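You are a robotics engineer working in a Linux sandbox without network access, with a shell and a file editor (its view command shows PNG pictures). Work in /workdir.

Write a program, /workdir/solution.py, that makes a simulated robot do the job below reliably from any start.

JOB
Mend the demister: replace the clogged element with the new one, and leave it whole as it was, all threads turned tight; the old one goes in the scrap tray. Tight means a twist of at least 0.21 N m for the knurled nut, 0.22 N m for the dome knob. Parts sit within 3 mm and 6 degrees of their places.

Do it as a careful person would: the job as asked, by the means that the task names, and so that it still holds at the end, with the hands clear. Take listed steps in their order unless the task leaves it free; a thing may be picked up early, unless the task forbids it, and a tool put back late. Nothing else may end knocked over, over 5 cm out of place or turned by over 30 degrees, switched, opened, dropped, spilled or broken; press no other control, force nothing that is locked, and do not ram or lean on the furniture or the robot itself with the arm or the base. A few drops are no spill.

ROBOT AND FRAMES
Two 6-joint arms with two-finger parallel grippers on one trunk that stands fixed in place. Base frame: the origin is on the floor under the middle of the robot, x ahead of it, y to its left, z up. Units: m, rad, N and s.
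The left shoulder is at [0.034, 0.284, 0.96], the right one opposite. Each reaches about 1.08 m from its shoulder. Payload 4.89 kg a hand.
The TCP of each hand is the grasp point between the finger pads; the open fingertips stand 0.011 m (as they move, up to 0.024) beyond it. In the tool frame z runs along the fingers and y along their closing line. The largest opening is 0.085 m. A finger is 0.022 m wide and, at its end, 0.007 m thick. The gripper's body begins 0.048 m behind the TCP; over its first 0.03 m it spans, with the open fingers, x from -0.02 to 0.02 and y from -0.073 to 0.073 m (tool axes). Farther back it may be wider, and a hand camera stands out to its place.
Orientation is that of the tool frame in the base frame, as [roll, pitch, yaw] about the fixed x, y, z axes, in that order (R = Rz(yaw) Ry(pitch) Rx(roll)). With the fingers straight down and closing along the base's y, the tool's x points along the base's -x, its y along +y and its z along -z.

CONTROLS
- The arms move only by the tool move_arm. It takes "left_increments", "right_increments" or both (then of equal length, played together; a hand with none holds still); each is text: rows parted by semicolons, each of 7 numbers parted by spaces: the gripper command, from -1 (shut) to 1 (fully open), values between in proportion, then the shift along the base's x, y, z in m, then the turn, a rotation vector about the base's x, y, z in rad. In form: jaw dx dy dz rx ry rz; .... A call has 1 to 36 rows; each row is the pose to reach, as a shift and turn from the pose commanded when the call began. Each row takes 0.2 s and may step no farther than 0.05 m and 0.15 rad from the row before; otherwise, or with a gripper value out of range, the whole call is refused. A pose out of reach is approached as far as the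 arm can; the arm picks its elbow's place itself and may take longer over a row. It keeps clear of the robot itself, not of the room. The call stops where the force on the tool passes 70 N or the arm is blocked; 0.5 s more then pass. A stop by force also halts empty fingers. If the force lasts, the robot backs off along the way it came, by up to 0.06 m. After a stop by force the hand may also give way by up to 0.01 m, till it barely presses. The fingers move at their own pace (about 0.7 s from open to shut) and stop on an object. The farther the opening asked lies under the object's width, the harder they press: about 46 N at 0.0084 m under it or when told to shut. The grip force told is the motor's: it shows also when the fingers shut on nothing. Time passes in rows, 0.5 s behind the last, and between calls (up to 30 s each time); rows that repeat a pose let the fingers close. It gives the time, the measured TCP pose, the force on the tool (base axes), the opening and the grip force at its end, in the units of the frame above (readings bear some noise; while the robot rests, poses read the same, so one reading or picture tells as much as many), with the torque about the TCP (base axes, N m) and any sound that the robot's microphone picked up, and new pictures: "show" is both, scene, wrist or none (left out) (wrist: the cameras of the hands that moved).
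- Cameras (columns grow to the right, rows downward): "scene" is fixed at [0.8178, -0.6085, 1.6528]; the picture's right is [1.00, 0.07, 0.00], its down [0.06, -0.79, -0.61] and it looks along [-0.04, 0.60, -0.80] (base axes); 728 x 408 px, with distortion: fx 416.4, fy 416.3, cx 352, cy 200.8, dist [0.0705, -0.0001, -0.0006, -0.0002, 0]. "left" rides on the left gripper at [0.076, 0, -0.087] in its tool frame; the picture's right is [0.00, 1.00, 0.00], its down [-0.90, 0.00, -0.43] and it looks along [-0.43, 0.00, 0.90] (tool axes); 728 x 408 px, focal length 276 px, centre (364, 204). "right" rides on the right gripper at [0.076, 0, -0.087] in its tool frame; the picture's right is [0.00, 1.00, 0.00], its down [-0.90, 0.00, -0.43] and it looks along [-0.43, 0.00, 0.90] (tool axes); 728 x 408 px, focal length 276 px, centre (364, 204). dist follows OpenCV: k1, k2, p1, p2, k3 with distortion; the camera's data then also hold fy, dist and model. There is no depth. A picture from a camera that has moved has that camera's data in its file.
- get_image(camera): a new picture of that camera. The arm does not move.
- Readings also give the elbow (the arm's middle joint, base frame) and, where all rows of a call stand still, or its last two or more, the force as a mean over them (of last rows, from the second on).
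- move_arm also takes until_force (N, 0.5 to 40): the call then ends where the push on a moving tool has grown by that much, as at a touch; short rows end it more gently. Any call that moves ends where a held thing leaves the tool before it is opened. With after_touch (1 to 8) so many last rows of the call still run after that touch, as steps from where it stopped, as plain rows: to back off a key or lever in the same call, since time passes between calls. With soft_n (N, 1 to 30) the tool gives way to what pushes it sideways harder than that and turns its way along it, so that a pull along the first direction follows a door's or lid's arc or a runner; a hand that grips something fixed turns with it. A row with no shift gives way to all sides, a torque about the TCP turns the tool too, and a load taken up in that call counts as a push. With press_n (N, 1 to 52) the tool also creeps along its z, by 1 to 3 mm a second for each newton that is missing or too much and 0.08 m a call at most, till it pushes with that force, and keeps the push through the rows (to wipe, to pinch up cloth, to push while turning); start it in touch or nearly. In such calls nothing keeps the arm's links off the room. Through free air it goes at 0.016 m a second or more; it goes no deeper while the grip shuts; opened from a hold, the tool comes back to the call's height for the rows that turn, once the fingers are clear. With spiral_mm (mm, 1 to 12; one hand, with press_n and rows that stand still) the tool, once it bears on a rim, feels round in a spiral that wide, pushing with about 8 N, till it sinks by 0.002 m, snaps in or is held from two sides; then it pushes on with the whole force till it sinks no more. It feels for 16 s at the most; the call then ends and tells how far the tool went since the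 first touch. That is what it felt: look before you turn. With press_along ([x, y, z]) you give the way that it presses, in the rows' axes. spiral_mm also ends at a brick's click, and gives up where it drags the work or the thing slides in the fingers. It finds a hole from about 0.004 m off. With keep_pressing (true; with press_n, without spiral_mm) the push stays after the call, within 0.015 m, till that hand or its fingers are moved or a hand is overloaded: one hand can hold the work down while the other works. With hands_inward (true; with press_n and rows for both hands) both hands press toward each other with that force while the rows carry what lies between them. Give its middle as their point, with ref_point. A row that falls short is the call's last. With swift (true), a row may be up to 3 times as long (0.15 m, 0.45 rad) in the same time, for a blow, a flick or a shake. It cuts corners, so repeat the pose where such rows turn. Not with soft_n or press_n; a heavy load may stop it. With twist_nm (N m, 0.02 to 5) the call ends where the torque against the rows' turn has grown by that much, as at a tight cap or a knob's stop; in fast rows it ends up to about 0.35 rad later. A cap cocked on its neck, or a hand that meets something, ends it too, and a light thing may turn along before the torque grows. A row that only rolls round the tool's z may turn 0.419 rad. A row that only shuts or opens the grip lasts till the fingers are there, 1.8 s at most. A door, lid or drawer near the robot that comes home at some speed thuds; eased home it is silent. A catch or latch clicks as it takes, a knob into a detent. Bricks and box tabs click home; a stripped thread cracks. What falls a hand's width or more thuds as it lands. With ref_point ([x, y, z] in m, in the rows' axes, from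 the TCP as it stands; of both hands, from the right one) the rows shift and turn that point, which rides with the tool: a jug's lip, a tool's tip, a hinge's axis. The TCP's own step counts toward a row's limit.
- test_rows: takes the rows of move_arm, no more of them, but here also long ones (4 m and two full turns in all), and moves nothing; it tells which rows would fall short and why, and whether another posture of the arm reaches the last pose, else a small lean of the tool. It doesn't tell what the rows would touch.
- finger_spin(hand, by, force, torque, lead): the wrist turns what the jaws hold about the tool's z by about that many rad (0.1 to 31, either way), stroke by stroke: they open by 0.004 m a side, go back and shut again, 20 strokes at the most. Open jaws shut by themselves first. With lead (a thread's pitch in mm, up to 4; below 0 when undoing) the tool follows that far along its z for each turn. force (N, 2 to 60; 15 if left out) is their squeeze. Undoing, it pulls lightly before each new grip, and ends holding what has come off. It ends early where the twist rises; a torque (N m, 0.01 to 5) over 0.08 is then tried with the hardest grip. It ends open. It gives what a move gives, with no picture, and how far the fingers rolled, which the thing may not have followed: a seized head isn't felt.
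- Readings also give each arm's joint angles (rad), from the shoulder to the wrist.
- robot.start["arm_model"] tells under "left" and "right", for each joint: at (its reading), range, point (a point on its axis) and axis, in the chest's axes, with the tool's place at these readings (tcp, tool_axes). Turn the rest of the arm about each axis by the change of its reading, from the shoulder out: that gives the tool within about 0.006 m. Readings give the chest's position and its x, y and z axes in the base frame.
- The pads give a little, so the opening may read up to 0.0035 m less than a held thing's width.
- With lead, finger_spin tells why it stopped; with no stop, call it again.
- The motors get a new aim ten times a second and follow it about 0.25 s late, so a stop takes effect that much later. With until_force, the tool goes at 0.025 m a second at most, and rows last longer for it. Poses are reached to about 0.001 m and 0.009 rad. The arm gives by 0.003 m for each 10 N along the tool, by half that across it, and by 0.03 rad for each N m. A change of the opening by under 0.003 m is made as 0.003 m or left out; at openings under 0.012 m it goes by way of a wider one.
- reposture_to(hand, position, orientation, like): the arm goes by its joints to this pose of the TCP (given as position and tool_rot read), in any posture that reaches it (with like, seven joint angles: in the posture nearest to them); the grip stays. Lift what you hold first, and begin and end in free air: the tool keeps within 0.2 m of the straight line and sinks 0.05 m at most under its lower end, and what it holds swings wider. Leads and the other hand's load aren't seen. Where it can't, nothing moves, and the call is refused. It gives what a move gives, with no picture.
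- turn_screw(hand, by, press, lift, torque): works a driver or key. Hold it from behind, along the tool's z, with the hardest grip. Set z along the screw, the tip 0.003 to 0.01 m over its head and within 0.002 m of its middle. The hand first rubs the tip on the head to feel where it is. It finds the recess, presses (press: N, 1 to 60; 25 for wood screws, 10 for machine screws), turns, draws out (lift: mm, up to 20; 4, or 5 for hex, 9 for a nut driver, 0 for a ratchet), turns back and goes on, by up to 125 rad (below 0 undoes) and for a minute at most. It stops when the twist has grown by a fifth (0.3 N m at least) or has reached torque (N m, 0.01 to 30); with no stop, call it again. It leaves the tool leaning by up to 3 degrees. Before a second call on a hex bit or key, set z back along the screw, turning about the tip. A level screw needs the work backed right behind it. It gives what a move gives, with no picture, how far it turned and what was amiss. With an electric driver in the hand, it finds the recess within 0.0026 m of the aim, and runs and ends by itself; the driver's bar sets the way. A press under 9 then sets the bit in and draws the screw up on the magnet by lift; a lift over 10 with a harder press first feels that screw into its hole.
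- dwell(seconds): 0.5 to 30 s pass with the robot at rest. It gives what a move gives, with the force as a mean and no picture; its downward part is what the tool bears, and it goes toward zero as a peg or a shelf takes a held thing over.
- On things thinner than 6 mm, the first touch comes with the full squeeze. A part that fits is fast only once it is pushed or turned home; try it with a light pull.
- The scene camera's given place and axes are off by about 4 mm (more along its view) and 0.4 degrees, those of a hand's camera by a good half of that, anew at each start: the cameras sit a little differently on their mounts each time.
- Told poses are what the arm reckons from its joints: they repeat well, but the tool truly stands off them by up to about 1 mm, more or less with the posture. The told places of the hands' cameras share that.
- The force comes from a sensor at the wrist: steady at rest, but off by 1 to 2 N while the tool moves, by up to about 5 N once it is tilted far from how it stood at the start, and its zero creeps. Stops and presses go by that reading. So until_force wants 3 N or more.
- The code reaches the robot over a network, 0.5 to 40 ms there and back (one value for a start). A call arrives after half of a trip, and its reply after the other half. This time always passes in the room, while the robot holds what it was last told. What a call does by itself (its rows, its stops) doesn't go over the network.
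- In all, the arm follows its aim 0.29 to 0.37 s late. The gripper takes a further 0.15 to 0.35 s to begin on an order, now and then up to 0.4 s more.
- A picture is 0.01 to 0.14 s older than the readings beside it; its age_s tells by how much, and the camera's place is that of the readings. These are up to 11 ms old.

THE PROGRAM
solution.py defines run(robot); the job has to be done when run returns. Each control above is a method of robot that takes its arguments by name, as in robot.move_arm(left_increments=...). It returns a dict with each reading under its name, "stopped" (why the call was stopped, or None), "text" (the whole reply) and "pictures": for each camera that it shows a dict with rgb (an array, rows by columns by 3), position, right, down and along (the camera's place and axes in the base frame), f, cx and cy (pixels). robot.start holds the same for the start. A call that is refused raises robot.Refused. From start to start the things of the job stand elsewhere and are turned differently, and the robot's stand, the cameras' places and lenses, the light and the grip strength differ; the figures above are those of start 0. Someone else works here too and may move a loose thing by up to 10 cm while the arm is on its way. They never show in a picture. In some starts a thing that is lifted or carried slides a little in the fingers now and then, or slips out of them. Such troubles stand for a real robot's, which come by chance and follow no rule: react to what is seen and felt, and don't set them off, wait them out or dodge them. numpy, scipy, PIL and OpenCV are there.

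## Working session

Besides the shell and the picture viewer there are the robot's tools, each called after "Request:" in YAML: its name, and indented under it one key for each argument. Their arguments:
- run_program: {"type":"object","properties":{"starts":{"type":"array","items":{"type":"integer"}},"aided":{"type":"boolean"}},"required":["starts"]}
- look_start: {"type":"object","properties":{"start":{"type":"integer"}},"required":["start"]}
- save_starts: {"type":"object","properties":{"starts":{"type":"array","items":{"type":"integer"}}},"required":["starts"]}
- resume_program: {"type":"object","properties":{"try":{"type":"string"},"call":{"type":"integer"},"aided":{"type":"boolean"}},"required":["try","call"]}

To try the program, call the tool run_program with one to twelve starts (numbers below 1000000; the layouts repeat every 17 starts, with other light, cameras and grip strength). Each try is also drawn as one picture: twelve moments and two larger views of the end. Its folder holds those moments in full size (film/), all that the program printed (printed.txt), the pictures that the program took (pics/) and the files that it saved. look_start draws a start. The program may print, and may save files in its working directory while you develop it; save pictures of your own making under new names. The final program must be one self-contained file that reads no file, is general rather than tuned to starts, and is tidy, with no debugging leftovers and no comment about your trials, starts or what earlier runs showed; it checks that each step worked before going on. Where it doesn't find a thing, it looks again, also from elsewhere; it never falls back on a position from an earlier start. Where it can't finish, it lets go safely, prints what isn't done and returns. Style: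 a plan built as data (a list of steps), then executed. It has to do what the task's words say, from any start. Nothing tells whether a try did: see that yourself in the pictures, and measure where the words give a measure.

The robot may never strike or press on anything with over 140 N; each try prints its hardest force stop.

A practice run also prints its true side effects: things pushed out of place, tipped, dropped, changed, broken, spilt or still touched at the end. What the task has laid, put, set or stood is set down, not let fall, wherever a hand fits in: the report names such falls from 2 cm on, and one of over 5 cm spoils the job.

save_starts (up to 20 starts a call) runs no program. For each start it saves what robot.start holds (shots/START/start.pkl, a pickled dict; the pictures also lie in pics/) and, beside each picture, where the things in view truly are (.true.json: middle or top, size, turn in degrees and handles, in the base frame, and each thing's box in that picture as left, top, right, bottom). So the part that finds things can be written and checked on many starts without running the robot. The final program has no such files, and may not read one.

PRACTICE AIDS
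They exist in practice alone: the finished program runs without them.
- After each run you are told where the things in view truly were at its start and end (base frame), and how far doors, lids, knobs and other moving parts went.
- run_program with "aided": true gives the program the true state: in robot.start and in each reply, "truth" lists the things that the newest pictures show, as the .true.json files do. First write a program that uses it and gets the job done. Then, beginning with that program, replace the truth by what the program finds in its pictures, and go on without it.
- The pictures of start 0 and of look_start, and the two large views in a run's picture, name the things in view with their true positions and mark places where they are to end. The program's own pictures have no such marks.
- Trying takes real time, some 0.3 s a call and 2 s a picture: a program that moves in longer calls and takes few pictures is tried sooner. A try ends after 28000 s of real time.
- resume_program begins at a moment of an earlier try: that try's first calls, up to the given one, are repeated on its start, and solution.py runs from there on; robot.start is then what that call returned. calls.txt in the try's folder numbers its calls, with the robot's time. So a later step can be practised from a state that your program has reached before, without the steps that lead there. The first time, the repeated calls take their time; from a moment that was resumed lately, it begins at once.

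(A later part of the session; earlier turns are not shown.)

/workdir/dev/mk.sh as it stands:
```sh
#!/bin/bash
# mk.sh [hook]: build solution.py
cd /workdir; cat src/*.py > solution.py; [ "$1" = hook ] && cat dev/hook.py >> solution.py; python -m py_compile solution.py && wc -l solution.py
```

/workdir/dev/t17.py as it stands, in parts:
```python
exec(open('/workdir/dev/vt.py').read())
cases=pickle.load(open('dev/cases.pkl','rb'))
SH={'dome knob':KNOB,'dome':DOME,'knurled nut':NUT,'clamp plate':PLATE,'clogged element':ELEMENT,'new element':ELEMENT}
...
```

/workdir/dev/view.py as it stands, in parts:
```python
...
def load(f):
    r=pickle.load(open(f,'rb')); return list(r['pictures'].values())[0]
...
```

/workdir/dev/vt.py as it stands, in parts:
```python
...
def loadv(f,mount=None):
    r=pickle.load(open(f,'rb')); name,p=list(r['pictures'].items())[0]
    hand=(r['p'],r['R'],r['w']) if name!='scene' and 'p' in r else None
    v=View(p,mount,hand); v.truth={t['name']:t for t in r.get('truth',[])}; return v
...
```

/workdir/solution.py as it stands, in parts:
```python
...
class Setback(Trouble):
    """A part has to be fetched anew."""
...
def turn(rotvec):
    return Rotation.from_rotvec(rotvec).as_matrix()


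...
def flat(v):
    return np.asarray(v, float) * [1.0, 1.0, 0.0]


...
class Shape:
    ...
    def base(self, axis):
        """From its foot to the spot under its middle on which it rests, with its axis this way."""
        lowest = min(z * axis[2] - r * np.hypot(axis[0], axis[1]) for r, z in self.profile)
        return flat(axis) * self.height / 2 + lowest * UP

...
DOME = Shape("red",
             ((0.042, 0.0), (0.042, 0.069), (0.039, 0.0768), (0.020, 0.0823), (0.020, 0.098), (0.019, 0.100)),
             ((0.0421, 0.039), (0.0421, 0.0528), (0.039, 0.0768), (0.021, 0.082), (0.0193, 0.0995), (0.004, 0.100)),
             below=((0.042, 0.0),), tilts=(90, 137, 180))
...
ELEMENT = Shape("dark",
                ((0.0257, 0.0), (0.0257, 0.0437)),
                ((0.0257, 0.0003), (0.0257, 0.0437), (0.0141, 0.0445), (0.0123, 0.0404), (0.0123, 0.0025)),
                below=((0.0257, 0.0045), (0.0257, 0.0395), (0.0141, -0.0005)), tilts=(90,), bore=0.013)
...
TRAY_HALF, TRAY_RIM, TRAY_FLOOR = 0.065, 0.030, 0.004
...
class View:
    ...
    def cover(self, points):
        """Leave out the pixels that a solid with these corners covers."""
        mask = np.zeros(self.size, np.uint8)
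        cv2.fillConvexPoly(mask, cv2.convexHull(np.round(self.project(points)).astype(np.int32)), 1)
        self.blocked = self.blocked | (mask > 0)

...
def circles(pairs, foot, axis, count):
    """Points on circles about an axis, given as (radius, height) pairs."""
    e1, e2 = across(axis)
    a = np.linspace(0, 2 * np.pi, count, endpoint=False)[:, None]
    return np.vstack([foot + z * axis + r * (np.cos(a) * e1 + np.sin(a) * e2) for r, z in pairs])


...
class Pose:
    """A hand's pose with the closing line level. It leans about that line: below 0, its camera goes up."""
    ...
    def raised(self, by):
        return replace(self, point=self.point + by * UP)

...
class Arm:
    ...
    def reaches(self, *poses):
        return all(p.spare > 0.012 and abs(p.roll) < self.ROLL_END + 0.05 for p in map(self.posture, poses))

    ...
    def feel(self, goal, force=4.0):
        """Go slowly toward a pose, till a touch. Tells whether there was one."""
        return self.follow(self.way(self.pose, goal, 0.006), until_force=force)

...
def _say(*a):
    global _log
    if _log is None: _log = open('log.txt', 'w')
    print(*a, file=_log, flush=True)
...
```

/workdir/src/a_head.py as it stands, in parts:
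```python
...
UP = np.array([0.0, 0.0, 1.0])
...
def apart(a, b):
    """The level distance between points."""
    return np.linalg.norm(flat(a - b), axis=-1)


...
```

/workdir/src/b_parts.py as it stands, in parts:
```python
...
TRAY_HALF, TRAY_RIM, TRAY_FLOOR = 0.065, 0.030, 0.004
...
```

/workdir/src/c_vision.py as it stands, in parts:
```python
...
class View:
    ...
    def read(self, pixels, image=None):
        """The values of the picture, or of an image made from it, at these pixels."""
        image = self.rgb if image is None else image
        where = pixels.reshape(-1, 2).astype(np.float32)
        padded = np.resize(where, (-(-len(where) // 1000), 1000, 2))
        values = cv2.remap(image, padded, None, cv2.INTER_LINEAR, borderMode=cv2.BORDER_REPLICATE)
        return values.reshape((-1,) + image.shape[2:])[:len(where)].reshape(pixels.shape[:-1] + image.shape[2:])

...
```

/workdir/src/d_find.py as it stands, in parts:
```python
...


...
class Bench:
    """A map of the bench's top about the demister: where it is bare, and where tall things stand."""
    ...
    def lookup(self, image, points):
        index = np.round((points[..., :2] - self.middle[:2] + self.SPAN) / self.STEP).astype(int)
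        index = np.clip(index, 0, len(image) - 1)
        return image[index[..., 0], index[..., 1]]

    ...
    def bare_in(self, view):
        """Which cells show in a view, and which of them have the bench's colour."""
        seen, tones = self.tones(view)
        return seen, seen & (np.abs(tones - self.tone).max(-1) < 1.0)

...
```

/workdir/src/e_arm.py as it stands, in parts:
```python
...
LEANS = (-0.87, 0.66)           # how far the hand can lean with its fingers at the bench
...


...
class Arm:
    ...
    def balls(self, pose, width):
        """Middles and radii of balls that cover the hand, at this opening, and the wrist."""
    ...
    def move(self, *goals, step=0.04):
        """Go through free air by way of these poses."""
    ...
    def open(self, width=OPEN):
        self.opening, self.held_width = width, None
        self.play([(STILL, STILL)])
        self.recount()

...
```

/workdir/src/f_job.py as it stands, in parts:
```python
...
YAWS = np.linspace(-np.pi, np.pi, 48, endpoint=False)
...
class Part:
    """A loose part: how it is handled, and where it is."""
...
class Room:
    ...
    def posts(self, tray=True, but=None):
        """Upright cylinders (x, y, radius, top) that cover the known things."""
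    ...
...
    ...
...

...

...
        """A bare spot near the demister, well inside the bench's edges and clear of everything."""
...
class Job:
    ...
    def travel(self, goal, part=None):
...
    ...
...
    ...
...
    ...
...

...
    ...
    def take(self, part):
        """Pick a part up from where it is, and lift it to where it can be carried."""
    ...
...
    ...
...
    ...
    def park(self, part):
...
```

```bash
            Part("new element", ELEMENT, 0.0, 0.037, 0.022, lean=-0.6, place="lost"))}
        self.cup = None             # the middle of the cup's floor, on the stud's axis
        self.bench = self.tray = self.tray_yaw = None

    def transit(self, part=None):
        """The TCP's height at which the hand, with a part in it, passes over the demister."""
        return self.cup[2] + max(CLOSED.height + 0.04, STUD_TOP + 0.02 + (part.grip if part else 0.0))

    def posts(self, tray=True, but=None):
        """Upright cylinders (x, y, radius, top) that cover the known things."""
        posts = [(*self.cup[:2], r, self.cup[2] + top) for r, top in ((0.075, -0.015), (0.05, 0.009), (0.004, STUD_TOP))]
        for part in self.parts.values():
            if part.place not in ("hand", "lost") and part is not but:
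                posts += [(*(part.foot + z * part.axis)[:2], r, (part.foot + z * part.axis)[2])
                          for r, z in part.shape.profile]
        if tray and self.tray_yaw is not None:
            rim = self.tray + (TRAY_HALF - 0.003) * square(11) @ turn(self.tray_yaw * UP).T
            posts += [(x, y, 0.005, z + TRAY_RIM) for x, y, z in rim]
        return np.array(posts)

    def gap_to_things(self, points, tray=True):
        """The level distance from points to the nearest known thing."""
        gap = np.min([np.hypot(points[..., 0] - x, points[..., 1] - y) - r for x, y, r, _ in self.posts(False)], 0)
        if tray and self.tray_yaw is not None:
            outside = np.abs(flat(points - self.tray) @ turn(self.tray_yaw * UP)) - TRAY_HALF
            gap = np.minimum(gap, np.linalg.norm(np.maximum(outside, 0.0), axis=-1))
        return gap

    def gaps(self, middles, radii, but=None):
        """How far each of some balls keeps from the things on the bench."""
        posts = self.posts(but=but)
        beside = np.linalg.norm(middles[:, None, :2] - posts[:, :2], axis=-1) - posts[:, 2]
        above = middles[:, None, 2] - posts[:, 3]
        gap = np.hypot(np.maximum(beside, 0), np.maximum(above, 0)) + np.minimum(np.maximum(beside, above), 0)
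        to_tall = self.bench.lookup(self.bench.tall_gap, middles) + 0.25 * (middles[:, 2] - self.bench.middle[2])
        return np.minimum(gap.min(1), to_tall) - radii

    def vacant_spots(self, part, near, span, step):
        """Spots of the bench about a point where a part may have come to rest."""
        spots = grid_about(at_height(near, self.bench.middle[2]), span, step)
        free = self.gap_to_things(spots, tray=False) > min(part.shape.radius, part.shape.height) - 0.025
        return spots[free & self.bench.lookup(self.bench.top, spots)]

    def resting_places(self, part, near, span, step):
        """The ways in which a part may rest about a point, on the stud or the bench: an axis and many feet for each."""
        ways = [(self.vacant_spots(part, near, span, step), (0, *part.shape.tilts))]
        if apart(near, self.cup) < 0.04:
            ways.insert(0, (grid_about(self.cup + part.rest * UP, 0.016, 0.002), (0, 12, 28)))
        return [(axis, spots - part.shape.base(axis)) for spots, tilts in ways for axis in tilted(*tilts) if len(spots)]

    def parking_spot(self, part, shoulder):
        """A bare spot near the demister, well inside the bench's edges and clear of everything."""
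        cells = self.bench.cells
        room = np.minimum(self.bench.distance_to(~self.bench.bare) - 0.015, self.gap_to_things(cells))
        room = np.minimum(room - part.shape.radius, 0.045 + 0.2 * part.shape.height)
        stretch = apart(cells, shoulder)
        merit = room - 0.05 * apart(cells, self.cup) - 0.3 * np.maximum(stretch - 0.76, 0.0)
        merit[(room < 0.012) | (stretch > 0.86)] = -np.inf
        if merit.max() == -np.inf:
            raise Trouble(f"there is no room for the {part.name}")
        return cells[np.unravel_index(merit.argmax(), merit.shape)]


# ---------------------------------------------------------------- the job

class Job:
    def __init__(self, robot):
        self.robot = robot
        self.arm = Arm(robot, "right")
        self.room = Room()
        self.mount = np.zeros(6)    # of the hand's camera
        self.views = []             # of the untouched bench
        self.hold = None            # the held part's foot and axis in the tool's frame

    # ------------------------------------------------------------ moving

    def clear_left_arm(self):
        left = Arm(self.robot, "left")
        home = left.shoulder + 0.37 * unit(flat(left.point - left.shoulder)) + 0.24 * UP
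        left.move(replace(left.pose, point=home))

    def vantage(self, point, roll=0.0):
        """A high pose from which the hand's camera overlooks a place."""
        outward = flat(point - self.arm.shoulder)
        distance = np.clip(np.linalg.norm(outward) - 0.08, 0.5, 0.78)
        return self.arm.upright(at_height(self.arm.shoulder + distance * unit(outward), BENCH_GUESS + 0.36), roll)

    def clearance(self, pose):
        return self.room.gaps(*self.arm.balls(pose, self.arm.width)).min()

    def travel(self, goal, part=None):
        """Up, across and down to a pose. Where the turn has no reach or room on the way, turn nearer the robot."""
        arm, height = self.arm, self.room.transit(part)
        if apart(goal.point, arm.aim_point) < 0.012 and len(arm.way(arm.pose, goal, 1.0)) == 1:
            return arm.move(goal)
        route = [arm.pose.at_least(height), goal.at_least(height)]
        way = arm.way(*route)
        if not arm.reaches(*way) or min(map(self.clearance, way)) < min(0.0, *map(self.clearance, route)) - 0.015:
            near = at_height(self.vantage(self.room.cup).point, height + 0.03)
            route[1:1] = [arm.upright(near, np.clip(arm.posture(pose).roll, -2.7, 2.7)) for pose in route]
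        arm.move(*route, goal)

    def roomiest(self, poses, part, drawback=lambda pose: 0.0):
        """Of some poses at a part, one with room for the hand, the wrist toward the robot, and little turning."""
        arm = self.arm
        poses = [pose for pose in poses if arm.reaches(pose, pose.at_least(self.room.transit(part)))]
        if not poses:
            raise Trouble(f"the {part.name} is out of reach")

        def cost(pose):
            crowding = np.sum(np.maximum(0.03 - self.room.gaps(*arm.balls(pose, part.opening), part), 0.0) ** 2)
            outward = -pose.axes[:, 2] @ unit(flat(pose.point - arm.shoulder))
            return crowding + 6e-4 * outward + 1e-5 * abs(arm.posture(pose).roll - arm.roll_angle) + drawback(pose)
        return min(poses, key=cost)

    # ------------------------------------------------------------ looking

    def look(self, camera="right"):
        picture = self.robot.get_image(camera=camera)["pictures"][camera]
        if camera == "scene":
            return View(picture)
        return View(picture, self.mount, (self.arm.point, self.arm.axes, self.arm.width))

    def other_views(self, point):
        """Views of a place: from where the hand is, then from several poses high above it."""
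        yield self.look()
        for roll in (0.0, 1.4, -1.4, 2.6):
            self.travel(self.vantage(point, roll))
            yield self.look()

    def close_views(self, point):
        """Views of a place from three sides, from as near as there is room for."""
        arm, views = self.arm, []
        over, back = at_height(point, self.room.transit()), unit(flat(arm.shoulder - point))
        for roll in sorted((-2.1, 0.0, 2.1), reverse=bool(arm.roll_angle > 0)):
            poses = [arm.upright(over + distance * back, roll) for distance in np.arange(0.0, 0.19, 0.03)]
            poses = [pose for pose in poses if arm.reaches(pose) and self.clearance(pose) > 0]
            self.travel(poses[0] if poses else self.vantage(point, roll))
            views.append(self.look())
        return views

    def find_demister(self):
        """Spot the dome from afar, and make sure of it from above."""
        def views():
            yield self.look("scene")
            yield self.look()
            for bearing in (0.4, 0.0, 0.8, -0.4):
                self.arm.move(self.vantage(self.arm.shoulder + 0.7 * heading(bearing)))
                yield self.look()

        reach = grid_about(at_height(self.arm.shoulder + 0.65 * heading(0.4), BENCH_GUESS + CUP_FLOOR), 0.45, 0.004)
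        for view in views():
            foot, merit = best_place(CLOSED, view, reach)
            if merit > 0.5:
                self.arm.move(self.vantage(foot))
                self.views = [self.look()]
                foot, merit = best_place(CLOSED, self.views[0], grid_about(foot, 0.08, 0.002))
                if merit > 0.6:
                    self.room.cup = fit(CLOSED, self.views, foot, shifts=np.diag([0.01, 0.01, 0.004])).foot
                    return
        raise Trouble("the demister was not found")

    def measure_demister(self):
        """Look at the demister from all sides; that gives its axis and the camera's true mount."""
        arm, room = self.arm, self.room
        for _ in range(2):
            over, views = room.cup + (CLOSED.height + 0.042) * UP, []
            back = over - 0.04 * unit(flat(over - arm.shoulder))
            for point, roll, lean in ((back, 0.0, 0.6), (over, 0.0, 0.0), (over, -2.1, 0.0), (over, 2.1, 0.0),
                                      (back, 2.6, -0.6)):
                arm.move(replace(arm.upright(point, roll), lean=lean))
                views.append(self.look())
            found = fit(CLOSED, views, room.cup, shifts=np.eye(3) * 0.01, mount_spread=[0.003] * 3 + [0.005] * 3,
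                        reaches=(10, 8, 6, 4, 3, 2, 2, 1.5, 1.5))
            room.cup, self.mount = found.foot, found.mount
            if found.support > 0.65:
                break
        else:
            raise Trouble("the demister could not be measured")
        self.views[0].set_mount(self.mount)
        self.views += views
        room.bench = Bench(room.cup - CUP_FLOOR * UP)
        for part in room.parts.values():
            part.foot, part.axis = room.cup + part.seat * UP, UP

    def find_new_element(self):
        part = self.room.parts["new element"]
        spots = self.room.vacant_spots(part, self.room.cup, 0.36, 0.002)
        for view in chain(self.views, self.other_views(self.room.cup)):
            foot, merit = best_place(part.shape, view, spots)
            if merit > 0.62:
                part.foot, part.place = foot, "bench"
                return
        raise Trouble("the new element was not found")

    def seek_tray(self, near, span, views):
        more = self.other_views(near)
        while True:
            middle, yaw, merit = find_tray(views, near, span)
            if merit > 0.7:
                self.room.tray, self.room.tray_yaw = middle, yaw
                return
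            views = [views[-1], next(more, None)]
            if views[-1] is None:
                raise Trouble("the scrap tray was not found")

    def chart_bench(self):
        room = self.room
        self.seek_tray(room.bench.middle, 0.36, [self.views[0], self.views[-1]])
        room.bench.chart(self.views, room.gap_to_things(room.bench.cells) < 0.012)

    def seek(self, part):
        """Search for a part about its last place, and look closely at whatever may be it."""
        part.place = "lost"
        ways = self.room.resting_places(part, part.foot, 0.3, 0.003)
        for view in self.other_views(part.foot):
            best, spot = 0.5, None
            for axis, feet in ways:
                foot, merit = best_place(part.shape, view, feet, axis)
                if merit > best:
                    best, spot = merit, foot + part.shape.base(axis)
                if best > 0.75:
                    break
            if spot is not None:
                if self.inspect(part, spot):
                    return
                ways = [(axis, feet[apart(feet + part.shape.base(axis), spot) > 0.02]) for axis, feet in ways]
        raise Trouble(f"the {part.name} was not found")

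    def inspect(self, part, spot):
        """Look closely at a spot. Tells whether the part rests there, in whatever way."""
        part.place = "lost"
        views = self.close_views(spot)
        guesses = [(*max((best_place(part.shape, view, feet, axis) for view in views), key=lambda p: p[1]), axis)
                   for axis, feet in self.room.resting_places(part, spot, 0.02, 0.002)]
        least = max([0.4] + [0.7 * merit for _, merit, _ in guesses])
        fits = [fit(part.shape, views, foot, axis, shifts=np.diag([0.003, 0.003, 0.001]),
                    turns=np.diag([0.03, 0.03, 0.2]), reaches=(6, 4, 3, 2, 1.5, 1.5))
                for foot, merit, axis in guesses if merit > least]
        found = max(fits, key=lambda f: f.evidence, default=None)
        if found is None or found.support < 0.65:
            return False
        part.foot, part.axis = found.foot, found.axis
        middle = found.foot + found.axis * part.shape.height / 2
        if not part.tipped:
            part.foot, part.axis = middle - UP * part.shape.height / 2, UP
        part.place = "demister" if apart(middle, self.room.cup) < 0.03 else "bench"
        return True

    def sight(self, part):
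        """Measure a part that rests about where it is thought to. Tells whether it is there."""
        view = self.look()
        foot, merit = best_place(part.shape, view, grid_about(part.foot, 0.012, 0.001), part.axis)
        guess, needed = (foot, 0.55) if merit > 0.45 else (part.foot, 0.7)
        found = fit(part.shape, [view], guess, part.axis, shifts=np.eye(3)[:2] * 0.003)
        if found.support > needed:
            part.foot = found.foot
        return found.support > needed

    def check_hold(self, part):
        """Measure how the held part sits in the fingers. Gives the view, less what the part covers."""
        view, tcp, axes = self.look(), self.arm.point, self.arm.axes
        x, y, z = axes.T
        foot, axis = tcp + axes @ self.hold[0], axes @ self.hold[1]

        def refined(foot, axis, spread=0.05):
            return fit(part.shape, [view], foot, axis, shifts=(0.002 * x, 0.0005 * y, 0.002 * z), turns=(spread * y,))

        def better(old, new):
            return new if new.support > old.support + 0.08 else old

        found = better(refined(foot, axis, 0.002), refined(foot, axis))
        if found.support < 0.7:
            slides = np.array([a * x + b * z for a in np.arange(-0.012, 0.0121, 0.001)
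                               for b in np.arange(-0.012, 0.0201, 0.002)])
            middle = foot + 0.8 * part.shape.height * axis
            for turned in (turn(tilt * y) @ axis for tilt in np.arange(-0.6, 0.61, 0.15)):
                guess, merit = best_place(part.shape, view, middle - 0.8 * part.shape.height * turned + slides, turned)
                if merit > 0.3:
                    found = better(found, refined(guess, turned))
        if found.support > 0.45:
            self.hold = (found.foot - tcp) @ axes, found.axis @ axes
        view.cover(circles(part.shape.profile, found.foot, found.axis, 16))
        return view

    # ------------------------------------------------------------ taking

    def gripping(self, part, yaw, lean):
        """The pose in which the fingers shut on a part."""
        if not part.tipped:
            return Pose(part.foot + part.grip * UP, yaw, lean)
        pose = Pose(part.foot + part.band * part.axis, yaw, lean)
        pose = replace(pose, point=pose.point - (tip_reach(part.width) - PAD / 2) * pose.axes[:, 2])
        return pose.raised(max(self.room.bench.middle[2] + 0.003 - pose.fingertips(part.width), 0.0))

    def choose_grip(self, part):
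        """The pose for taking a part. One that is tipped over is taken so that the hand can turn it up far."""
        if part.tipped:
            toward = np.arctan2(part.axis[1], part.axis[0])
            yaws = YAWS if part.axis[2] < -0.95 else (toward, toward + np.pi)
            poses = [self.gripping(part, yaw, lean) for yaw in yaws for lean in np.linspace(*LEANS, 8)]

            def tilt_left(pose):
                lean = righting_lean(part.axis @ pose.axes)
                return 0.002 * abs(lean - np.clip(lean, *LEANS)) + 0.0002 * abs(lean)
            return self.roomiest(poses, part, tilt_left)
        if part.pitch and part.place == "demister":
            return self.arm.upright(part.foot + part.grip * UP, np.pi / 2 - self.arm.ROLL_END)
        return self.roomiest([self.gripping(part, yaw, part.lean) for yaw in YAWS], part)

    def reach_for(self, part):
        """Bring the open fingers about a part, looking on the way. Tells whether they got there."""
        arm, pose = self.arm, self.choose_grip(part)
        back = -0.05 * pose.axes[:, 2] if part.tipped else 0.05 * UP
        arm.opening = part.opening
        self.travel(replace(pose, point=pose.point + back).at_least(self.room.transit()))
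        for offset in (back, STILL):
            goal = replace(pose, point=pose.point + offset)
            touched = np.linalg.norm(goal.point - arm.aim_point) > 0.001 and arm.feel(goal, 5.0)
            if touched or not (self.sight(part) or part.place == "demister"):
                arm.move(replace(arm.pose, point=arm.aim_point + back))
                self.seek(part)
                return False
            if part.pitch and part.place == "demister" and not part.tipped:
                part.foot = at_height(self.room.cup, part.foot[2])
            pose = self.gripping(part, pose.yaw, pose.lean)
        if apart(pose.point, arm.point) > 0.0008:
            arm.move(pose)
        return True

    def grasp(self, part):
        """Shut the fingers on a part. Tells whether they have it."""
        if not self.arm.shut(part.width):
            self.arm.open(part.opening)
            return False
        self.hold = (part.foot - self.arm.point) @ self.arm.axes * [1, 0, 1], part.axis @ self.arm.axes
        part.place = "hand"
        return True

    def underside(self, part):
        """The height of the held part's lowest point."""
        axes = self.arm.axes
        return (self.arm.point + axes @ self.hold[0] + part.shape.base(axes @ self.hold[1]))[2]

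    def take(self, part):
        """Pick a part up from where it is, and lift it to where it can be carried."""
        arm, room = self.arm, self.room
        if part.place == "lost":
            self.seek(part)
        if not any(self.reach_for(part) and self.grasp(part) for _ in range(4)):
            raise Trouble(f"the {part.name} could not be gripped")
        on_stud = apart(part.foot, room.cup) < 0.04
        if on_stud and part.pitch and not part.tipped:
            self.unscrew(part)
        top = arm.pose.at_least(room.transit(part))
        if not on_stud:
            arm.move(top, step=0.025)
        elif arm.feel(top, 15.0):
            raise Trouble(f"the {part.name} is stuck on the stud")
        self.check_hold(part)
        lack = room.cup[2] + STUD_TOP + 0.012 - self.underside(part)
        if lack > 0:
            arm.move(arm.pose.raised(lack))

    # ------------------------------------------------------------ putting

    def holding(self, part, spot, yaw):
        """The pose that rests the held part on a spot: upright if the hand can turn it so far, else on its side."""
        foot, axis = self.hold
        lean = righting_lean(axis)
        if abs(lean - part.lean) < 0.025:
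            lean = part.lean
        if abs(lean - np.clip(lean, *LEANS)) > part.shape.tipping:
            lean -= np.sign(lean) * np.pi / 2
        pose = Pose(spot, yaw, np.clip(lean, *LEANS))
        return replace(pose, point=spot - pose.axes @ foot - part.shape.base(pose.axes @ axis))

    def carry(self, part, spot):
        """Bring the held part over a spot. Gives the yaw to lower it with, and a view from there."""
        pose = self.roomiest([self.holding(part, spot, yaw) for yaw in YAWS], part)
        self.travel(pose.at_least(self.arm.aim_point[2]), part)
        return pose.yaw, self.check_hold(part)

    def release(self, part, place, spot):
        """Let go, draw the hand up, and see that the part stands where it was put."""
        self.arm.open(part.opening)
        self.arm.move(self.arm.pose.raised(0.05))
        in_doubt = part.tipped
        part.foot, part.axis = spot, UP
        seen = (not in_doubt and self.sight(part)) or self.inspect(part, spot)
        astray = np.linalg.norm(part.foot - spot) > {"demister": 0.003, "tray": 0.025}.get(place, np.inf)
        if not seen or astray or part.tipped:
            raise Setback("does not stand where it was put")
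        part.place = place

    def set_down(self, part, place, spot, yaw):
        """Lower the held part onto a spot and let go. Tells whether the way down was free."""
        arm = self.arm
        arm.move(self.holding(part, spot + 0.025 * UP, yaw), step=0.025)
        self.check_hold(part)
        touched = arm.feel(self.holding(part, spot - 0.012 * UP, yaw))
        if not touched or min(self.underside(part), arm.pose.fingertips(arm.width)) > spot[2] + 0.006:
            arm.move(arm.pose.at_least(self.room.transit(part)))
            return False
        self.release(part, place, spot)
        return True

    def park(self, part):
        bench = self.room.bench
        for _ in range(4):
            spot = self.room.parking_spot(part, self.arm.shoulder)
            yaw, view = self.carry(part, spot)
            if bench.looks_free(view, spot, part.shape.radius + 0.012) and self.set_down(part, "bench", spot, yaw):
                return
            bench.bare &= apart(bench.cells, spot) > part.shape.radius
        raise Trouble(f"the {part.name} could not be set down")

    def scrap(self, part):
        room = self.room
        for _ in range(4):
            aim = room.tray
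            yaw, view = self.carry(part, aim + TRAY_FLOOR * UP)
            self.seek_tray(aim, 0.14, [self.look("scene"), view])
            if max(apart(room.tray, aim), apart(room.tray, self.arm.point) - 0.02) < 0.012:
                if self.set_down(part, "tray", room.tray + TRAY_FLOOR * UP, yaw):
                    return
        raise Trouble(f"the {part.name} could not be set in the tray")

    def lower_on_stud(self, part):
        """Slip the held part over the stud, down to its seat or to the start of its thread."""
        arm, cup = self.arm, self.room.cup
        rest, over = cup[2] + part.rest, cup + (STUD_TOP + 0.01) * UP
        if part.pitch:
            yaw = arm.upright(over, -arm.ROLL_END).yaw
            self.travel(self.holding(part, over + 0.01 * UP, yaw), part)
        else:
            yaw = self.carry(part, at_height(cup, rest))[0]
        for width_mm in (4, 6, 8):
            arm.move(self.holding(part, over, yaw))
            self.check_hold(part)
            arm.move(self.holding(part, over, yaw))
            for _ in range(2):
                arm.feel(arm.pose.raised(rest - 0.008 - self.underside(part)))
                if self.underside(part) > rest + 0.003:
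                    arm.spiral(width_mm)
                if self.underside(part) < rest + 0.003:
                    return
            arm.feel(arm.pose.raised(over[2] - self.underside(part)), 15.0)
        self.park(part)
        raise Setback("does not go down the stud")

    def mount_part(self, part):
        self.lower_on_stud(part)
        if part.pitch:
            self.start_thread(part)
            self.run_down(part)
            self.tighten(part)
        self.release(part, "demister", self.room.cup + part.seat * UP)

    # ------------------------------------------------------------ threads

    def centre_on_grip(self):
        """A grip on a part that is on its thread draws the hand onto the stud's axis; note where that is."""
        line = unit(flat(self.arm.axes[:, 1]))
        self.room.cup = self.room.cup + np.clip((self.arm.point - self.room.cup) @ line, -0.002, 0.002) * line

    def regrip(self, part, roll):
        """Take a new grip on a part that is on the stud, with the last joint at this angle."""
        arm = self.arm
        part.place, part.foot = "demister", at_height(self.room.cup, part.foot[2])
        arm.open(part.width + 0.010)
        arm.move(arm.upright(part.foot + part.grip * UP, arm.roll_angle))
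        arm.roll(roll)
        if not self.grasp(part):
            part.place = "lost"
            raise Setback("is not between the fingers")

    def stroke(self, part, to, **options):
        """Turn a part along its thread, and keep count of its height. Tells whether the twist stopped it."""
        self.centre_on_grip()
        angle = self.arm.roll_angle
        stopped = self.arm.roll(to, part.pitch, **options)
        part.foot = part.foot - part.pitch * (self.arm.roll_angle - angle) / (2 * np.pi) * UP
        return stopped

    def unscrew(self, part):
        """Undo a part stroke by stroke, till it follows a light pull."""
        arm = self.arm
        for stroke in range(11):
            gap = arm.point[2] - part.foot[2]
            self.stroke(part, -arm.ROLL_END, rate=0.4 if stroke else 0.1, pull=0.0025)
            if arm.point[2] - part.foot[2] > gap + 0.0015:
                return
            self.regrip(part, arm.ROLL_END)
        raise Trouble(f"the {part.name} does not come off")

    def start_thread(self, part):
        """Turn the part under a light push till it resists a light pull."""
        arm = self.arm
        part.foot = self.room.cup + part.rest * UP
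        if apart(arm.point, part.foot) > 0.0012 or abs(arm.pose.lean) > 0.02:
            self.regrip(part, -arm.ROLL_END)
        for _ in range(3):
            arm.roll(arm.ROLL_END, rate=0.3, press_n=5, twist_nm=0.15)
            before = arm.point[2]
            arm.play([(0.004 * UP, STILL)] * 3)
            if arm.point[2] - before < 0.0012:
                part.foot = part.foot - part.pitch * (arm.roll_angle + arm.ROLL_END) / (2 * np.pi) * UP
                return
            arm.roll(-arm.ROLL_END)
            arm.feel(arm.pose.raised(-0.008))
        part.place = "demister"
        raise Setback("does not catch its thread")

    def run_down(self, part):
        """Screw a started part down in long strokes, till it is near its seat."""
        stops = 0
        while part.foot[2] > self.room.cup[2] + part.seat + 1.2 * part.pitch:
            self.regrip(part, -self.arm.ROLL_END)
            stops += bool(self.stroke(part, self.arm.ROLL_END, twist_nm=0.12))
            if stops == 2:
                part.place = "demister"
                raise Setback("binds on its thread")
        self.regrip(part, -1.0)

    def tighten(self, part):
        """Turn a part onto its seat and tight. The pads may slip short of the highest torque; the lowest will do."""
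        if not any(self.arm.spin(10.0, 0.12, part.pitch) for _ in range(4)):
            raise Trouble(f"the {part.name} does not come to its seat")
        if not any(self.arm.spin(1.2, torque, part.pitch) for torque in (0.36, 0.33, 0.30, 0.27)):
            raise Trouble(f"the {part.name} does not tighten")

    # ------------------------------------------------------------ whole steps

    def transfer(self, name, put):
        """Take a part and put it somewhere. If it gets away, find it, stand it up if need be, and go on."""
        part = self.room.parts[name]
        for _ in range(8):
            try:
                self.take(part)
                if not part.tipped:
                    return put(self, part)
                self.park(part)
            except Setback as setback:
                print(f"The {name} {setback}; fetching it again.")
                if part.place == "hand":
                    part.place, part.foot = "lost", self.arm.point
                self.arm.open(part.opening)
        raise Trouble(f"the {name} keeps getting away")

    def stand_clear(self):
        self.travel(self.vantage(self.room.cup))

    def let_go(self):
        """Set down what is held, on the bench or else right where it is, and draw the hand up."""
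        arm = self.arm
        held = next((part for part in self.room.parts.values() if part.place == "hand"), None)
        with suppress(Trouble, self.robot.Refused):
            if arm.held_width and self.underside(held) > self.room.cup[2] + STUD_TOP:
                self.park(held)
        with suppress(Trouble, self.robot.Refused):
            if arm.held_width:
                arm.feel(arm.pose.raised(self.room.bench.middle[2] - 0.01 - self.underside(held)))
        with suppress(Trouble, self.robot.Refused):
            arm.open(min(arm.width + 0.016, arm.OPEN))
            arm.move(arm.pose.at_least(BENCH_GUESS + 0.22))


PLAN = [
    ("draw the left arm back", Job.clear_left_arm),
    ("find the demister", Job.find_demister),
    ("measure the demister", Job.measure_demister),
    ("find the new element", Job.find_new_element),
    ("find the scrap tray and free room", Job.chart_bench),
    ("unscrew the dome knob", Job.transfer, "dome knob", Job.park),
    ("lift the dome off", Job.transfer, "dome", Job.park),
    ("unscrew the knurled nut", Job.transfer, "knurled nut", Job.park),
    ("lift the clamp plate off", Job.transfer, "clamp plate", Job.park),
    ("put the clogged element in the scrap tray", Job.transfer, "clogged element", Job.scrap),
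    ("fit the new element", Job.transfer, "new element", Job.mount_part),
    ("fit the clamp plate", Job.transfer, "clamp plate", Job.mount_part),
    ("screw the knurled nut tight", Job.transfer, "knurled nut", Job.mount_part),
    ("fit the dome", Job.transfer, "dome", Job.mount_part),
    ("screw the dome knob tight", Job.transfer, "dome knob", Job.mount_part),
    ("stand clear", Job.stand_clear),
]


def run(robot):
    job = Job(robot)
    for number, (title, action, *arguments) in enumerate(PLAN):
        try:
            action(job, *arguments)
        except (Trouble, robot.Refused) as trouble:
            job.let_go()
            print(f"Stopped: {trouble}. Not done: " + "; ".join(step[0] for step in PLAN[number:]) + ".")
            return
        print(f"Done: {title}.")
E
python - <<'E'
def edit(p, pairs):
    s=open(p).read()
    for a,b in pairs:
        assert s.count(a)==1,(p,s.count(a),a)
        s=s.replace(a,b)
    open(p,'w').write(s)
import os; os.chdir('/workdir')
edit('src/e_arm.py',[('''class Posture(NamedTuple):''','''def righting_lean(axis):
    """The lean at which the hand holds upright what has this axis in the tool's frame."""
    return np.arctan2(-axis[0], -axis[2])


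class Posture(NamedTuple):''')])
edit('src/d_find.py',[('''def best_place(''','''def square(count):
    """Points along the sides of a level square that reaches from -1 to 1, so many to a side."""
    return np.array([p for t in np.linspace(-1, 1, count) for p in ((t, -1, 0), (t, 1, 0), (-1, t, 0), (1, t, 0))])


def best_place('''),
('''    ticks = np.linspace(-1, 1, 7)
    border = np.array([p for t in ticks[1:-1] for p in ((t, -1, 0), (t, 1, 0), (-1, t, 0), (1, t, 0))])
''','''    border = square(7)[4:-4]
'''),
('''    inside = [(0.75''','''    if not len(feet):
        return None, 0.0
    inside = [(0.75''')])
edit('dev/hook.py',[("_dinit = Dropped.__init__","_dinit = Setback.__init__"),("Dropped.__init__ = _dropped","Setback.__init__ = _dropped"),
("""        _pk.dump({k: (v if k not in ('parts', 'bench') else None) for k, v in job.__dict__.items() if k not in ('robot', 'arm', 'views')} | dict(parts={n: (p.place, p.foot, p.axis) for n, p in job.parts.items()}, bench=job.bench and job.bench.__dict__, aim=(job.arm.aim_point, job.arm.aim_axes, job.arm.opening)), open('state%02d.pkl' % i, 'wb'))""",
"""        r = job.room
        _pk.dump(dict(cup=r.cup, tray=r.tray, tray_yaw=r.tray_yaw, mount=job.mount, parts={n: (p.place, p.foot, p.axis) for n, p in r.parts.items()}, bench=r.bench and r.bench.__dict__, aim=(job.arm.aim_point, job.arm.aim_axes, job.arm.opening)), open('state%02d.pkl' % i, 'wb'))"""),
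("_wrap('best_place', lambda r, a: '%s %.2f' % r)\n","""_bp = best_place
def best_place(shape, view, feet, axis=UP):
    r = _bp(shape, view, feet, axis)
    if _sys._getframe(1).f_code.co_name not in ('seek', '<genexpr>', 'check_hold') or r[1] > 0.5 and _sys._getframe(1).f_code.co_name == 'seek': _say('       best_place', '%s %.2f' % r, axis)
    return r
"""),
("'foot %s axis %s support %.2f' % (r.foot, r.axis, r.support)","'foot %s axis %s support %.2f n %d' % (r.foot, r.axis, r.support, r.count)")])
E
dev/mk.sh hook
```

```text
1413 solution.py
```

```bash
cd /workdir && cat > dev/ed.py <<'E'
def edit(p, pairs):
    p='/workdir/'+p; s=open(p).read()
    for a,b in pairs:
        assert s.count(a)==1,(p,s.count(a),a)
        s=s.replace(a,b)
    open(p,'w').write(s)
E
python - <<'E'
exec(open('/workdir/dev/ed.py').read())
edit('src/f_job.py',[('''            if max(apart(room.tray, aim), apart(room.tray, self.arm.point) - 0.02) < 0.012:
                if self.set_down(part, "tray", room.tray + TRAY_FLOOR * UP, yaw):
                    return
''','''            if apart(room.tray, aim) < 0.012 and self.set_down(part, "tray", room.tray + TRAY_FLOOR * UP, yaw):
                return
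'''),
('''        arm.move(self.holding(part, spot + 0.025 * UP, yaw), step=0.025)
''','''        self.travel(self.holding(part, spot + 0.025 * UP, yaw), part)
'''),('if best > 0.75:','if best > 0.65:')])
E
cat > dev/t18.py <<'E'
exec(open('/workdir/dev/vt.py').read())
cases=pickle.load(open('dev/cases.pkl','rb'))
names=["dome knob", "dome", "knurled nut", "clamp plate", "clogged element", "new element"]
st0=pickle.load(open(sorted(glob.glob('shots/*/start.pkl'))[0],'rb'))
class R: start=st0
def L(f):
    r=pickle.load(open(f,'rb')); return loadv(f,r['mount'])
def mkjob(f):
    st=pickle.load(open(f,'rb')); job=Job(R); r=job.room
    r.cup,r.tray,r.tray_yaw=st['cup'],st['tray'],st['tray_yaw']; r.bench=Bench(st['bench']['middle']); r.bench.__dict__.update(st['bench'])
    if 'top' not in st['bench']:
        r.bench.top=cv2.fillConvexPoly(np.zeros(r.bench.bare.shape,np.uint8),cv2.convexHull(np.argwhere(r.bench.bare)[:,::-1].astype(np.int32)),1)>0
    for n,(pl,f,a) in st['parts'].items(): p=r.parts[n]; p.place,p.foot,p.axis=pl,f,a
    return job
if __name__=='__main__':
  sel=[int(a) for a in sys.argv[1:]]
  for i,c in enumerate(cases):
    if sel and i not in sel or len(c['views'])<7: continue
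    t=c['truth']; job=mkjob(c['dir']+'/state%02d.pkl'%(4+names.index(c['name']))); part=job.room.parts[c['name']]
    part.foot=c['at']; log=[]; centre=np.array(t['centre'])
    def ov(p):
        for k,f in enumerate(c['views'][:3]): log.append('v%d'%k); yield L(f)
    job.other_views=ov
    def cv(spot):
        log.append('off%.0f'%(1000*apart(spot,centre)))
        return [L(f) for f in c['views'][4:7]]
    job.close_views=cv
    t0=time.time()
    try:
        job.seek(part); res='tilt %.0f err %s %s'%(np.degrees(np.arccos(part.axis[2])),((part.foot+part.axis*part.shape.height/2-centre)*1000).round(1),part.place)
        try:
            p=job.choose_grip(part); l=righting_lean(part.axis@p.axes)
            if part.tipped: res+=' lean %.2f left %.2f gap %.3f'%(p.lean,abs(l-np.clip(l,*LEANS)),job.room.gaps(*job.arm.balls(p,part.opening),part).min())
        except Trouble as e: res+=' '+str(e)
    except Trouble as e: res='FAIL'
    print(i,c['name'],t['tilt'],' '.join(log),res,'%.1fs'%(time.time()-t0),flush=True)
E
python dev/t18.py
```

```text
0 dome 137 v0 off3 tilt 137 err [-1.5  0.4 -2.2] bench lean 0.66 left 0.86 gap 0.046 11.8s
1 knurled nut 0 v0 off1 tilt 0 err [-1.2 -1.4  0.2] bench 2.0s
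3 dome 97 v0 off5 tilt 97 err [-0.9 -0.9 -1.3] bench lean -0.87 left 0.16 gap 0.081 10.6s
4 knurled nut 91 v0 v1 off340 tilt 89 err [ 222.8 -240.9  -35.7] bench lean 0.00 left 0.68 gap -0.007 4.7s
5 dome knob 0 v0 off3 tilt 0 err [-1.6 -0.6 -0. ] bench 1.7s
6 dome 90 v0 v1 v2 off1 tilt 91 err [-0.6 -0.6 -1.6] bench lean 0.66 left 0.05 gap 0.034 24.8s
7 knurled nut 180 v0 off340 v1 off4 tilt 179 err [-2.  -0.8 -1.3] bench lean -0.87 left 1.62 gap 0.030 4.5s
8 clamp plate 0 v0 off143 v1 off2 tilt 0 err [-1.7 -1.4 -0.6] bench 17.5s
9 clogged element 0 v0 off2 tilt 0 err [-2.  -0.2 -2. ] bench 2.6s
10 new element 90 v0 off381 v1 off3 tilt 90 err [-1.8 -0.  -2.2] bench lean -0.87 left 0.04 gap 0.021 12.2s
11 dome knob 168 v0 off279 v1 off1 tilt 175 err [-0.3  1.1 -1.1] bench lean -0.87 left 1.69 gap 0.007 8.6s
12 knurled nut 180 v0 off2 tilt 180 err [0.4 0.5 0.3] bench lean 0.66 left 1.61 gap 0.010 2.5s
13 clamp plate 180 v0 off2 tilt 179 err [0.4 0.4 0.4] bench lean -0.87 left 1.62 gap 0.017 8.1s
14 clogged element 0 v0 off2 tilt 0 err [-0.4  0.6 -0. ] bench 2.2s
15 new element 90 v0 off1 tilt 90 err [-0.4  0.  -0.5] bench lean -0.43 left 0.49 gap 0.014 6.7s
16 knurled nut 0 v0 off2 tilt 0 err [0.7 0.1 0.4] bench 2.1s
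17 clamp plate 180 v0 off3 tilt 180 err [0.7 0.1 0.3] bench lean -0.87 left 1.61 gap 0.032 10.8s
18 clogged element 0 v0 off1 tilt 0 err [ 0.2  0.1 -0.2] bench 2.6s
19 new element 0 v0 off0 tilt 0 err [ 0.4  0.1 -0.5] bench 2.9s
20 dome knob 180 v0 off1 tilt 179 err [-0.8  0.7 -2.3] bench lean -0.87 left 1.61 gap 0.029 2.5s
21 clamp plate 0 v0 off1 tilt 0 err [-0.8  0.4 -0.2] bench 4.2s
22 clogged element 0 v0 off1 tilt 0 err [-0.9  1.  -1.1] bench 2.3s
23 new element 0 v0 off417 v1 off1 tilt 0 err [-1.   1.2 -1.4] bench 8.7s
24 dome knob 0 v0 off2 tilt 0 err [0.2 1.4 0.4] bench 1.4s
25 dome 0 v0 off1 tilt 0 err [ 0.2  1.  -0.1] bench 5.0s
26 clamp plate 0 v0 off1 tilt 0 err [ 0.4  1.1 -0.9] bench 4.4s
27 clogged element 0 v0 off1 tilt 0 err [ 0.9  1.3 -1. ] bench 2.4s
28 new element 180 v0 off348 v1 off3 tilt 0 err [ 1.1  1.2 -1.4] bench 11.0s
29 dome knob 0 v0 off1 tilt 0 err [-0.2  0.6  1.3] bench 1.4s
30 knurled nut 180 v0 off2 tilt 178 err [-0.8  0.2  0. ] bench lean -0.87 left 1.64 gap 0.024 2.5s
31 clogged element 0 v0 off0 tilt 0 err [-0.6  1.1 -0.4] bench 2.4s
32 new element 0 v0 off1 tilt 0 err [-0.5  1.  -0.7] bench 2.6s
33 dome knob 0 v0 off2 tilt 0 err [1.  1.  0.4] bench 1.9s
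34 clamp plate 180 v0 off1 tilt 179 err [ 0.6  1.  -0.5] bench lean -0.87 left 1.61 gap 0.030 4.4s
35 clogged element 0 v0 off343 v1 off3 tilt 0 err [ 1.1  1.  -0.7] bench 10.4s
36 new element 180 v0 off2 tilt 0 err [ 0.8  0.7 -1.6] bench 2.7s
37 knurled nut 0 v0 off2 tilt 0 err [1.2 0.9 0.2] bench 1.5s
38 clamp plate 0 v0 off2 tilt 0 err [1.  0.3 0.2] bench 12.2s
39 clogged element 90 v0 off1 tilt 90 err [ 0.8  0.3 -0.9] bench lean -0.87 left 0.05 gap 0.003 4.2s
40 new element 0 v0 off3 tilt 0 err [ 1.5  1.  -1.3] bench 2.0s
41 dome knob 180 v0 off2 tilt 179 err [-1.2 -0.8 -1.8] bench lean -0.87 left 1.62 gap 0.067 1.7s
43 dome 31 v0 off2 tilt 32 err [-0.8  0.2 -1.2] demister lean 0.66 left 0.00 gap 0.041 8.7s
```

```bash
cd /workdir && python - <<'E'
exec(open('/workdir/dev/ed.py').read())
edit('src/f_job.py',[('''    def posts(self, tray=True, but=None):
''','''    def posts(self, but=None):
'''),
('''        if tray and self.tray_yaw is not None:
            rim = self.tray + (TRAY_HALF - 0.003) * square(11) @ turn(self.tray_yaw * UP).T
            posts += [(x, y, 0.005, z + TRAY_RIM) for x, y, z in rim]
        return np.array(posts)

    def gap_to_things(self, points, tray=True):
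        """The level distance from points to the nearest known thing."""
        gap = np.min([np.hypot(points[..., 0] - x, points[..., 1] - y) - r for x, y, r, _ in self.posts(False)], 0)
        if tray and self.tray_yaw is not None:
            outside = np.abs(flat(points - self.tray) @ turn(self.tray_yaw * UP)) - TRAY_HALF
            gap = np.minimum(gap, np.linalg.norm(np.maximum(outside, 0.0), axis=-1))
        return gap
''','''        return np.array(posts)

    def gap_to_posts(self, points):
        return np.min([np.hypot(points[..., 0] - x, points[..., 1] - y) - r for x, y, r, _ in self.posts()], 0)

    def gap_to_tray(self, points):
        """The level distance from points to the tray's wall; below 0 inside the tray."""
        if self.tray is None:
            return np.ones(points.shape[:-1])
        outside = np.abs((points - self.tray) @ turn(self.tray_yaw * UP))[..., :2] - TRAY_HALF
        return np.linalg.norm(np.maximum(outside, 0.0), axis=-1) + np.minimum(outside.max(-1), 0.0)

    def gap_to_things(self, points):
        return np.minimum(self.gap_to_posts(points), self.gap_to_tray(points))
'''),
('''        posts = self.posts(but=but)
        beside = np.linalg.norm(middles[:, None, :2] - posts[:, :2], axis=-1) - posts[:, 2]
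        above = middles[:, None, 2] - posts[:, 3]
        gap = np.hypot(np.maximum(beside, 0), np.maximum(above, 0)) + np.minimum(np.maximum(beside, above), 0)
''','''        posts = self.posts(but)
        beside = np.linalg.norm(middles[:, None, :2] - posts[:, :2], axis=-1) - posts[:, 2]
        beside = np.column_stack([beside, np.abs(self.gap_to_tray(middles) + 0.003) - 0.004])
        above = middles[:, 2:] - np.r_[posts[:, 3], self.bench.middle[2] + TRAY_RIM]
        gap = np.hypot(np.maximum(beside, 0), np.maximum(above, 0)) + np.minimum(np.maximum(beside, above), 0)
'''),
('''        free = self.gap_to_things(spots, tray=False) > min(part.shape.radius, part.shape.height) - 0.025
        return spots[free & self.bench.lookup(self.bench.top, spots)]
''','''        free = self.gap_to_posts(spots) > min(part.shape.radius, part.shape.height) - 0.025
        free &= np.abs(self.gap_to_tray(spots) + 0.003) > 0.012
        return spots[free & self.bench.lookup(self.bench.top, spots) & (apart(spots, near) < span)]
'''),
('self.room.resting_places(part, part.foot, 0.3, 0.003)','self.room.resting_places(part, part.foot, 0.33, 0.003)'),
('self.room.vacant_spots(part, self.room.cup, 0.36, 0.002)','self.room.vacant_spots(part, self.room.cup, 0.4, 0.002)'),
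])
edit('src/d_find.py',[('''def square(count):
    """Points along the sides of a level square that reaches from -1 to 1, so many to a side."""
    return np.array([p for t in np.linspace(-1, 1, count) for p in ((t, -1, 0), (t, 1, 0), (-1, t, 0), (1, t, 0))])


''',''),('''    border = square(7)[4:-4]
''','''    border = np.array([p for t in np.linspace(-1, 1, 7)[1:-1] for p in ((t, -1, 0), (t, 1, 0), (-1, t, 0), (1, t, 0))])
''')])
E
cat > dev/t19.py <<'E'
import sys; __name__='x'
exec(open('/workdir/dev/t18.py').read())
out=[]
for d in sorted(glob.glob('runs/017_*')+glob.glob('runs/015_*')):
    lines=open(d+'/log.txt').read().split('\n'); step=0; row=[]
    for i,l in enumerate(lines):
        if l.startswith('==== STEP'): step=int(l.split()[2])
        if 'PIC' in l and 'check_hold<carry<park' in l:
            job=mkjob(d+'/state%02d.pkl'%step); part=job.room.parts[names[step-4]]; part.place='hand'
            spot=job.room.parking_spot(part,job.arm.shoulder); v=L(d+'/v%03d.pkl'%int(l.split()[0][1:]))
            foot=np.array([float(x) for x in lines[i+1].split('[')[1].split(']')[0].split()])
            v.cover(circles(part.shape.profile,foot,UP,16))
            seen,bare=job.room.bench.bare_in(v); m=apart(job.room.bench.cells,spot)<part.shape.radius+0.012
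            row.append('%.2f/%.2f'%((seen&~bare)[m].mean(),seen[m].mean()))
    print(d[-3:],' '.join(row))
E
python dev/t19.py
cat > dev/topple.py <<'E'

# ======================= topple experiment
_forced = set(); _done = set()
Part.tipped = property(lambda s: s.axis[2] < 0.98 or s.name in _forced)
def _toppling(put):
    def w(job, part):
        if part.name in _done: return put(job, part)
        _done.add(part.name)
        rng = np.random.default_rng(int(abs(job.room.cup[0] * 1e7 + job.room.cup[1] * 1e8)) + len(part.name) + job.robot.n)
        job.park(part)
        rounds = 1 if part.shape in (ELEMENT, DOME) else int(rng.choice([1, 2, 2]))
        def grip(p):
            if p.axis[2] > 0.98: return job.roomiest([job.gripping(p, y, -0.87) for y in YAWS], p, lambda q: 4e-4 * rng.random())
            return job.gripping(p, np.arctan2(-p.axis[1], -p.axis[0]), -0.87 if p.axis[2] > -0.5 else 0.0)
        def holding(p, spot, yaw):
            pose = Pose(spot, yaw, 0.66)
            return replace(pose, point=spot - pose.axes @ job.hold[0] - p.shape.base(pose.axes @ job.hold[1]))
        job.choose_grip, job.holding = grip, holding
        try:
            for k in range(rounds):
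                _forced.add(part.name)
                _say('!!!! TOPPLING', part.name, k, rounds)
                job.take(part)
                spot = job.room.parking_spot(part, job.arm.shoulder)
                pose = job.roomiest([holding(part, spot, y) for y in YAWS if job.arm.reaches(Pose(spot, y, -0.87), Pose(spot + 0.19 * UP, y, -0.87))], part, lambda q: 4e-4 * rng.random())
                job.travel(pose.raised(0.025), part)
                job.arm.feel(pose.raised(-0.012))
                job.arm.open(part.opening); job.arm.move(job.arm.pose.raised(0.05))
                _forced.clear()
                part.place, part.foot = 'lost', spot
                if k + 1 < rounds: job.seek(part)
        except Setback: raise
        except Trouble as t:
            _say('!!!! topple trouble', t); part.place = 'lost'
        finally:
            _forced.clear(); del job.choose_grip, job.holding
        raise Setback('was toppled')
    return w
PLAN = [(s[0], s[1], s[2], _toppling(s[3])) if len(s) == 4 else s for s in PLAN]
E
dev/mk.sh hook && cat dev/topple.py >> solution.py && python -m py_compile solution.py && python -m pyflakes solution.py 2>/dev/null | head
```

```text
t51 0.00/1.00 0.03/0.41 0.00/1.00 0.00/1.00
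t52 0.00/1.00 0.04/0.42 0.00/1.00 0.00/1.00
t54 0.00/1.00 0.04/0.42 0.00/1.00 0.00/1.00
t55 0.00/1.00 0.04/0.44 0.00/1.00 0.00/1.00
t56 0.00/1.00 0.03/0.42 0.00/1.00 0.00/1.00
t57 0.00/1.00 0.04/0.44 0.00/1.00 0.00/1.00
t58 0.00/1.00 0.03/0.42
t59 0.00/1.00 0.03/0.41 0.00/1.00 0.00/1.00
t60 0.00/1.00 0.04/0.44 0.00/1.00 0.00/1.00
t63 0.00/1.00 0.04/0.44 0.00/1.00 0.00/1.00
t64 0.00/1.00 0.05/0.45 0.00/0.06 0.00/1.00
t65 0.00/1.00 0.05/0.45 0.00/1.00 0.00/1.00
100 0.00/1.00 0.03/0.42 0.00/1.00 0.00/1.00
101 0.00/1.00 0.03/0.40 0.00/1.00 0.00/1.00
103 0.00/1.00 0.03/0.43 0.00/1.00 0.00/1.00
105 0.00/1.00 0.03/0.43 0.00/1.00 0.00/1.00
107 0.01/0.01 0.03/0.44 0.00/1.00 0.00/1.00
t85 0.00/1.00 0.04/0.40 0.00/1.00 0.00/1.00
t87 0.00/1.00 0.04/0.44 0.00/1.00 0.00/1.00
t89 0.00/1.00 0.04/0.43 0.00/1.00 0.00/1.00
t92 0.00/1.00 0.08/0.42 0.00/1.00 0.00/1.00
t95 0.00/1.00 0.03/0.42 0.00/1.00 0.00/1.00
t96 0.00/1.00 0.03/0.43 0.00/1.00 0.00/1.00
t98 0.00/1.00 0.03/0.41 0.00/1.00 0.00/1.00
1411 solution.py
```

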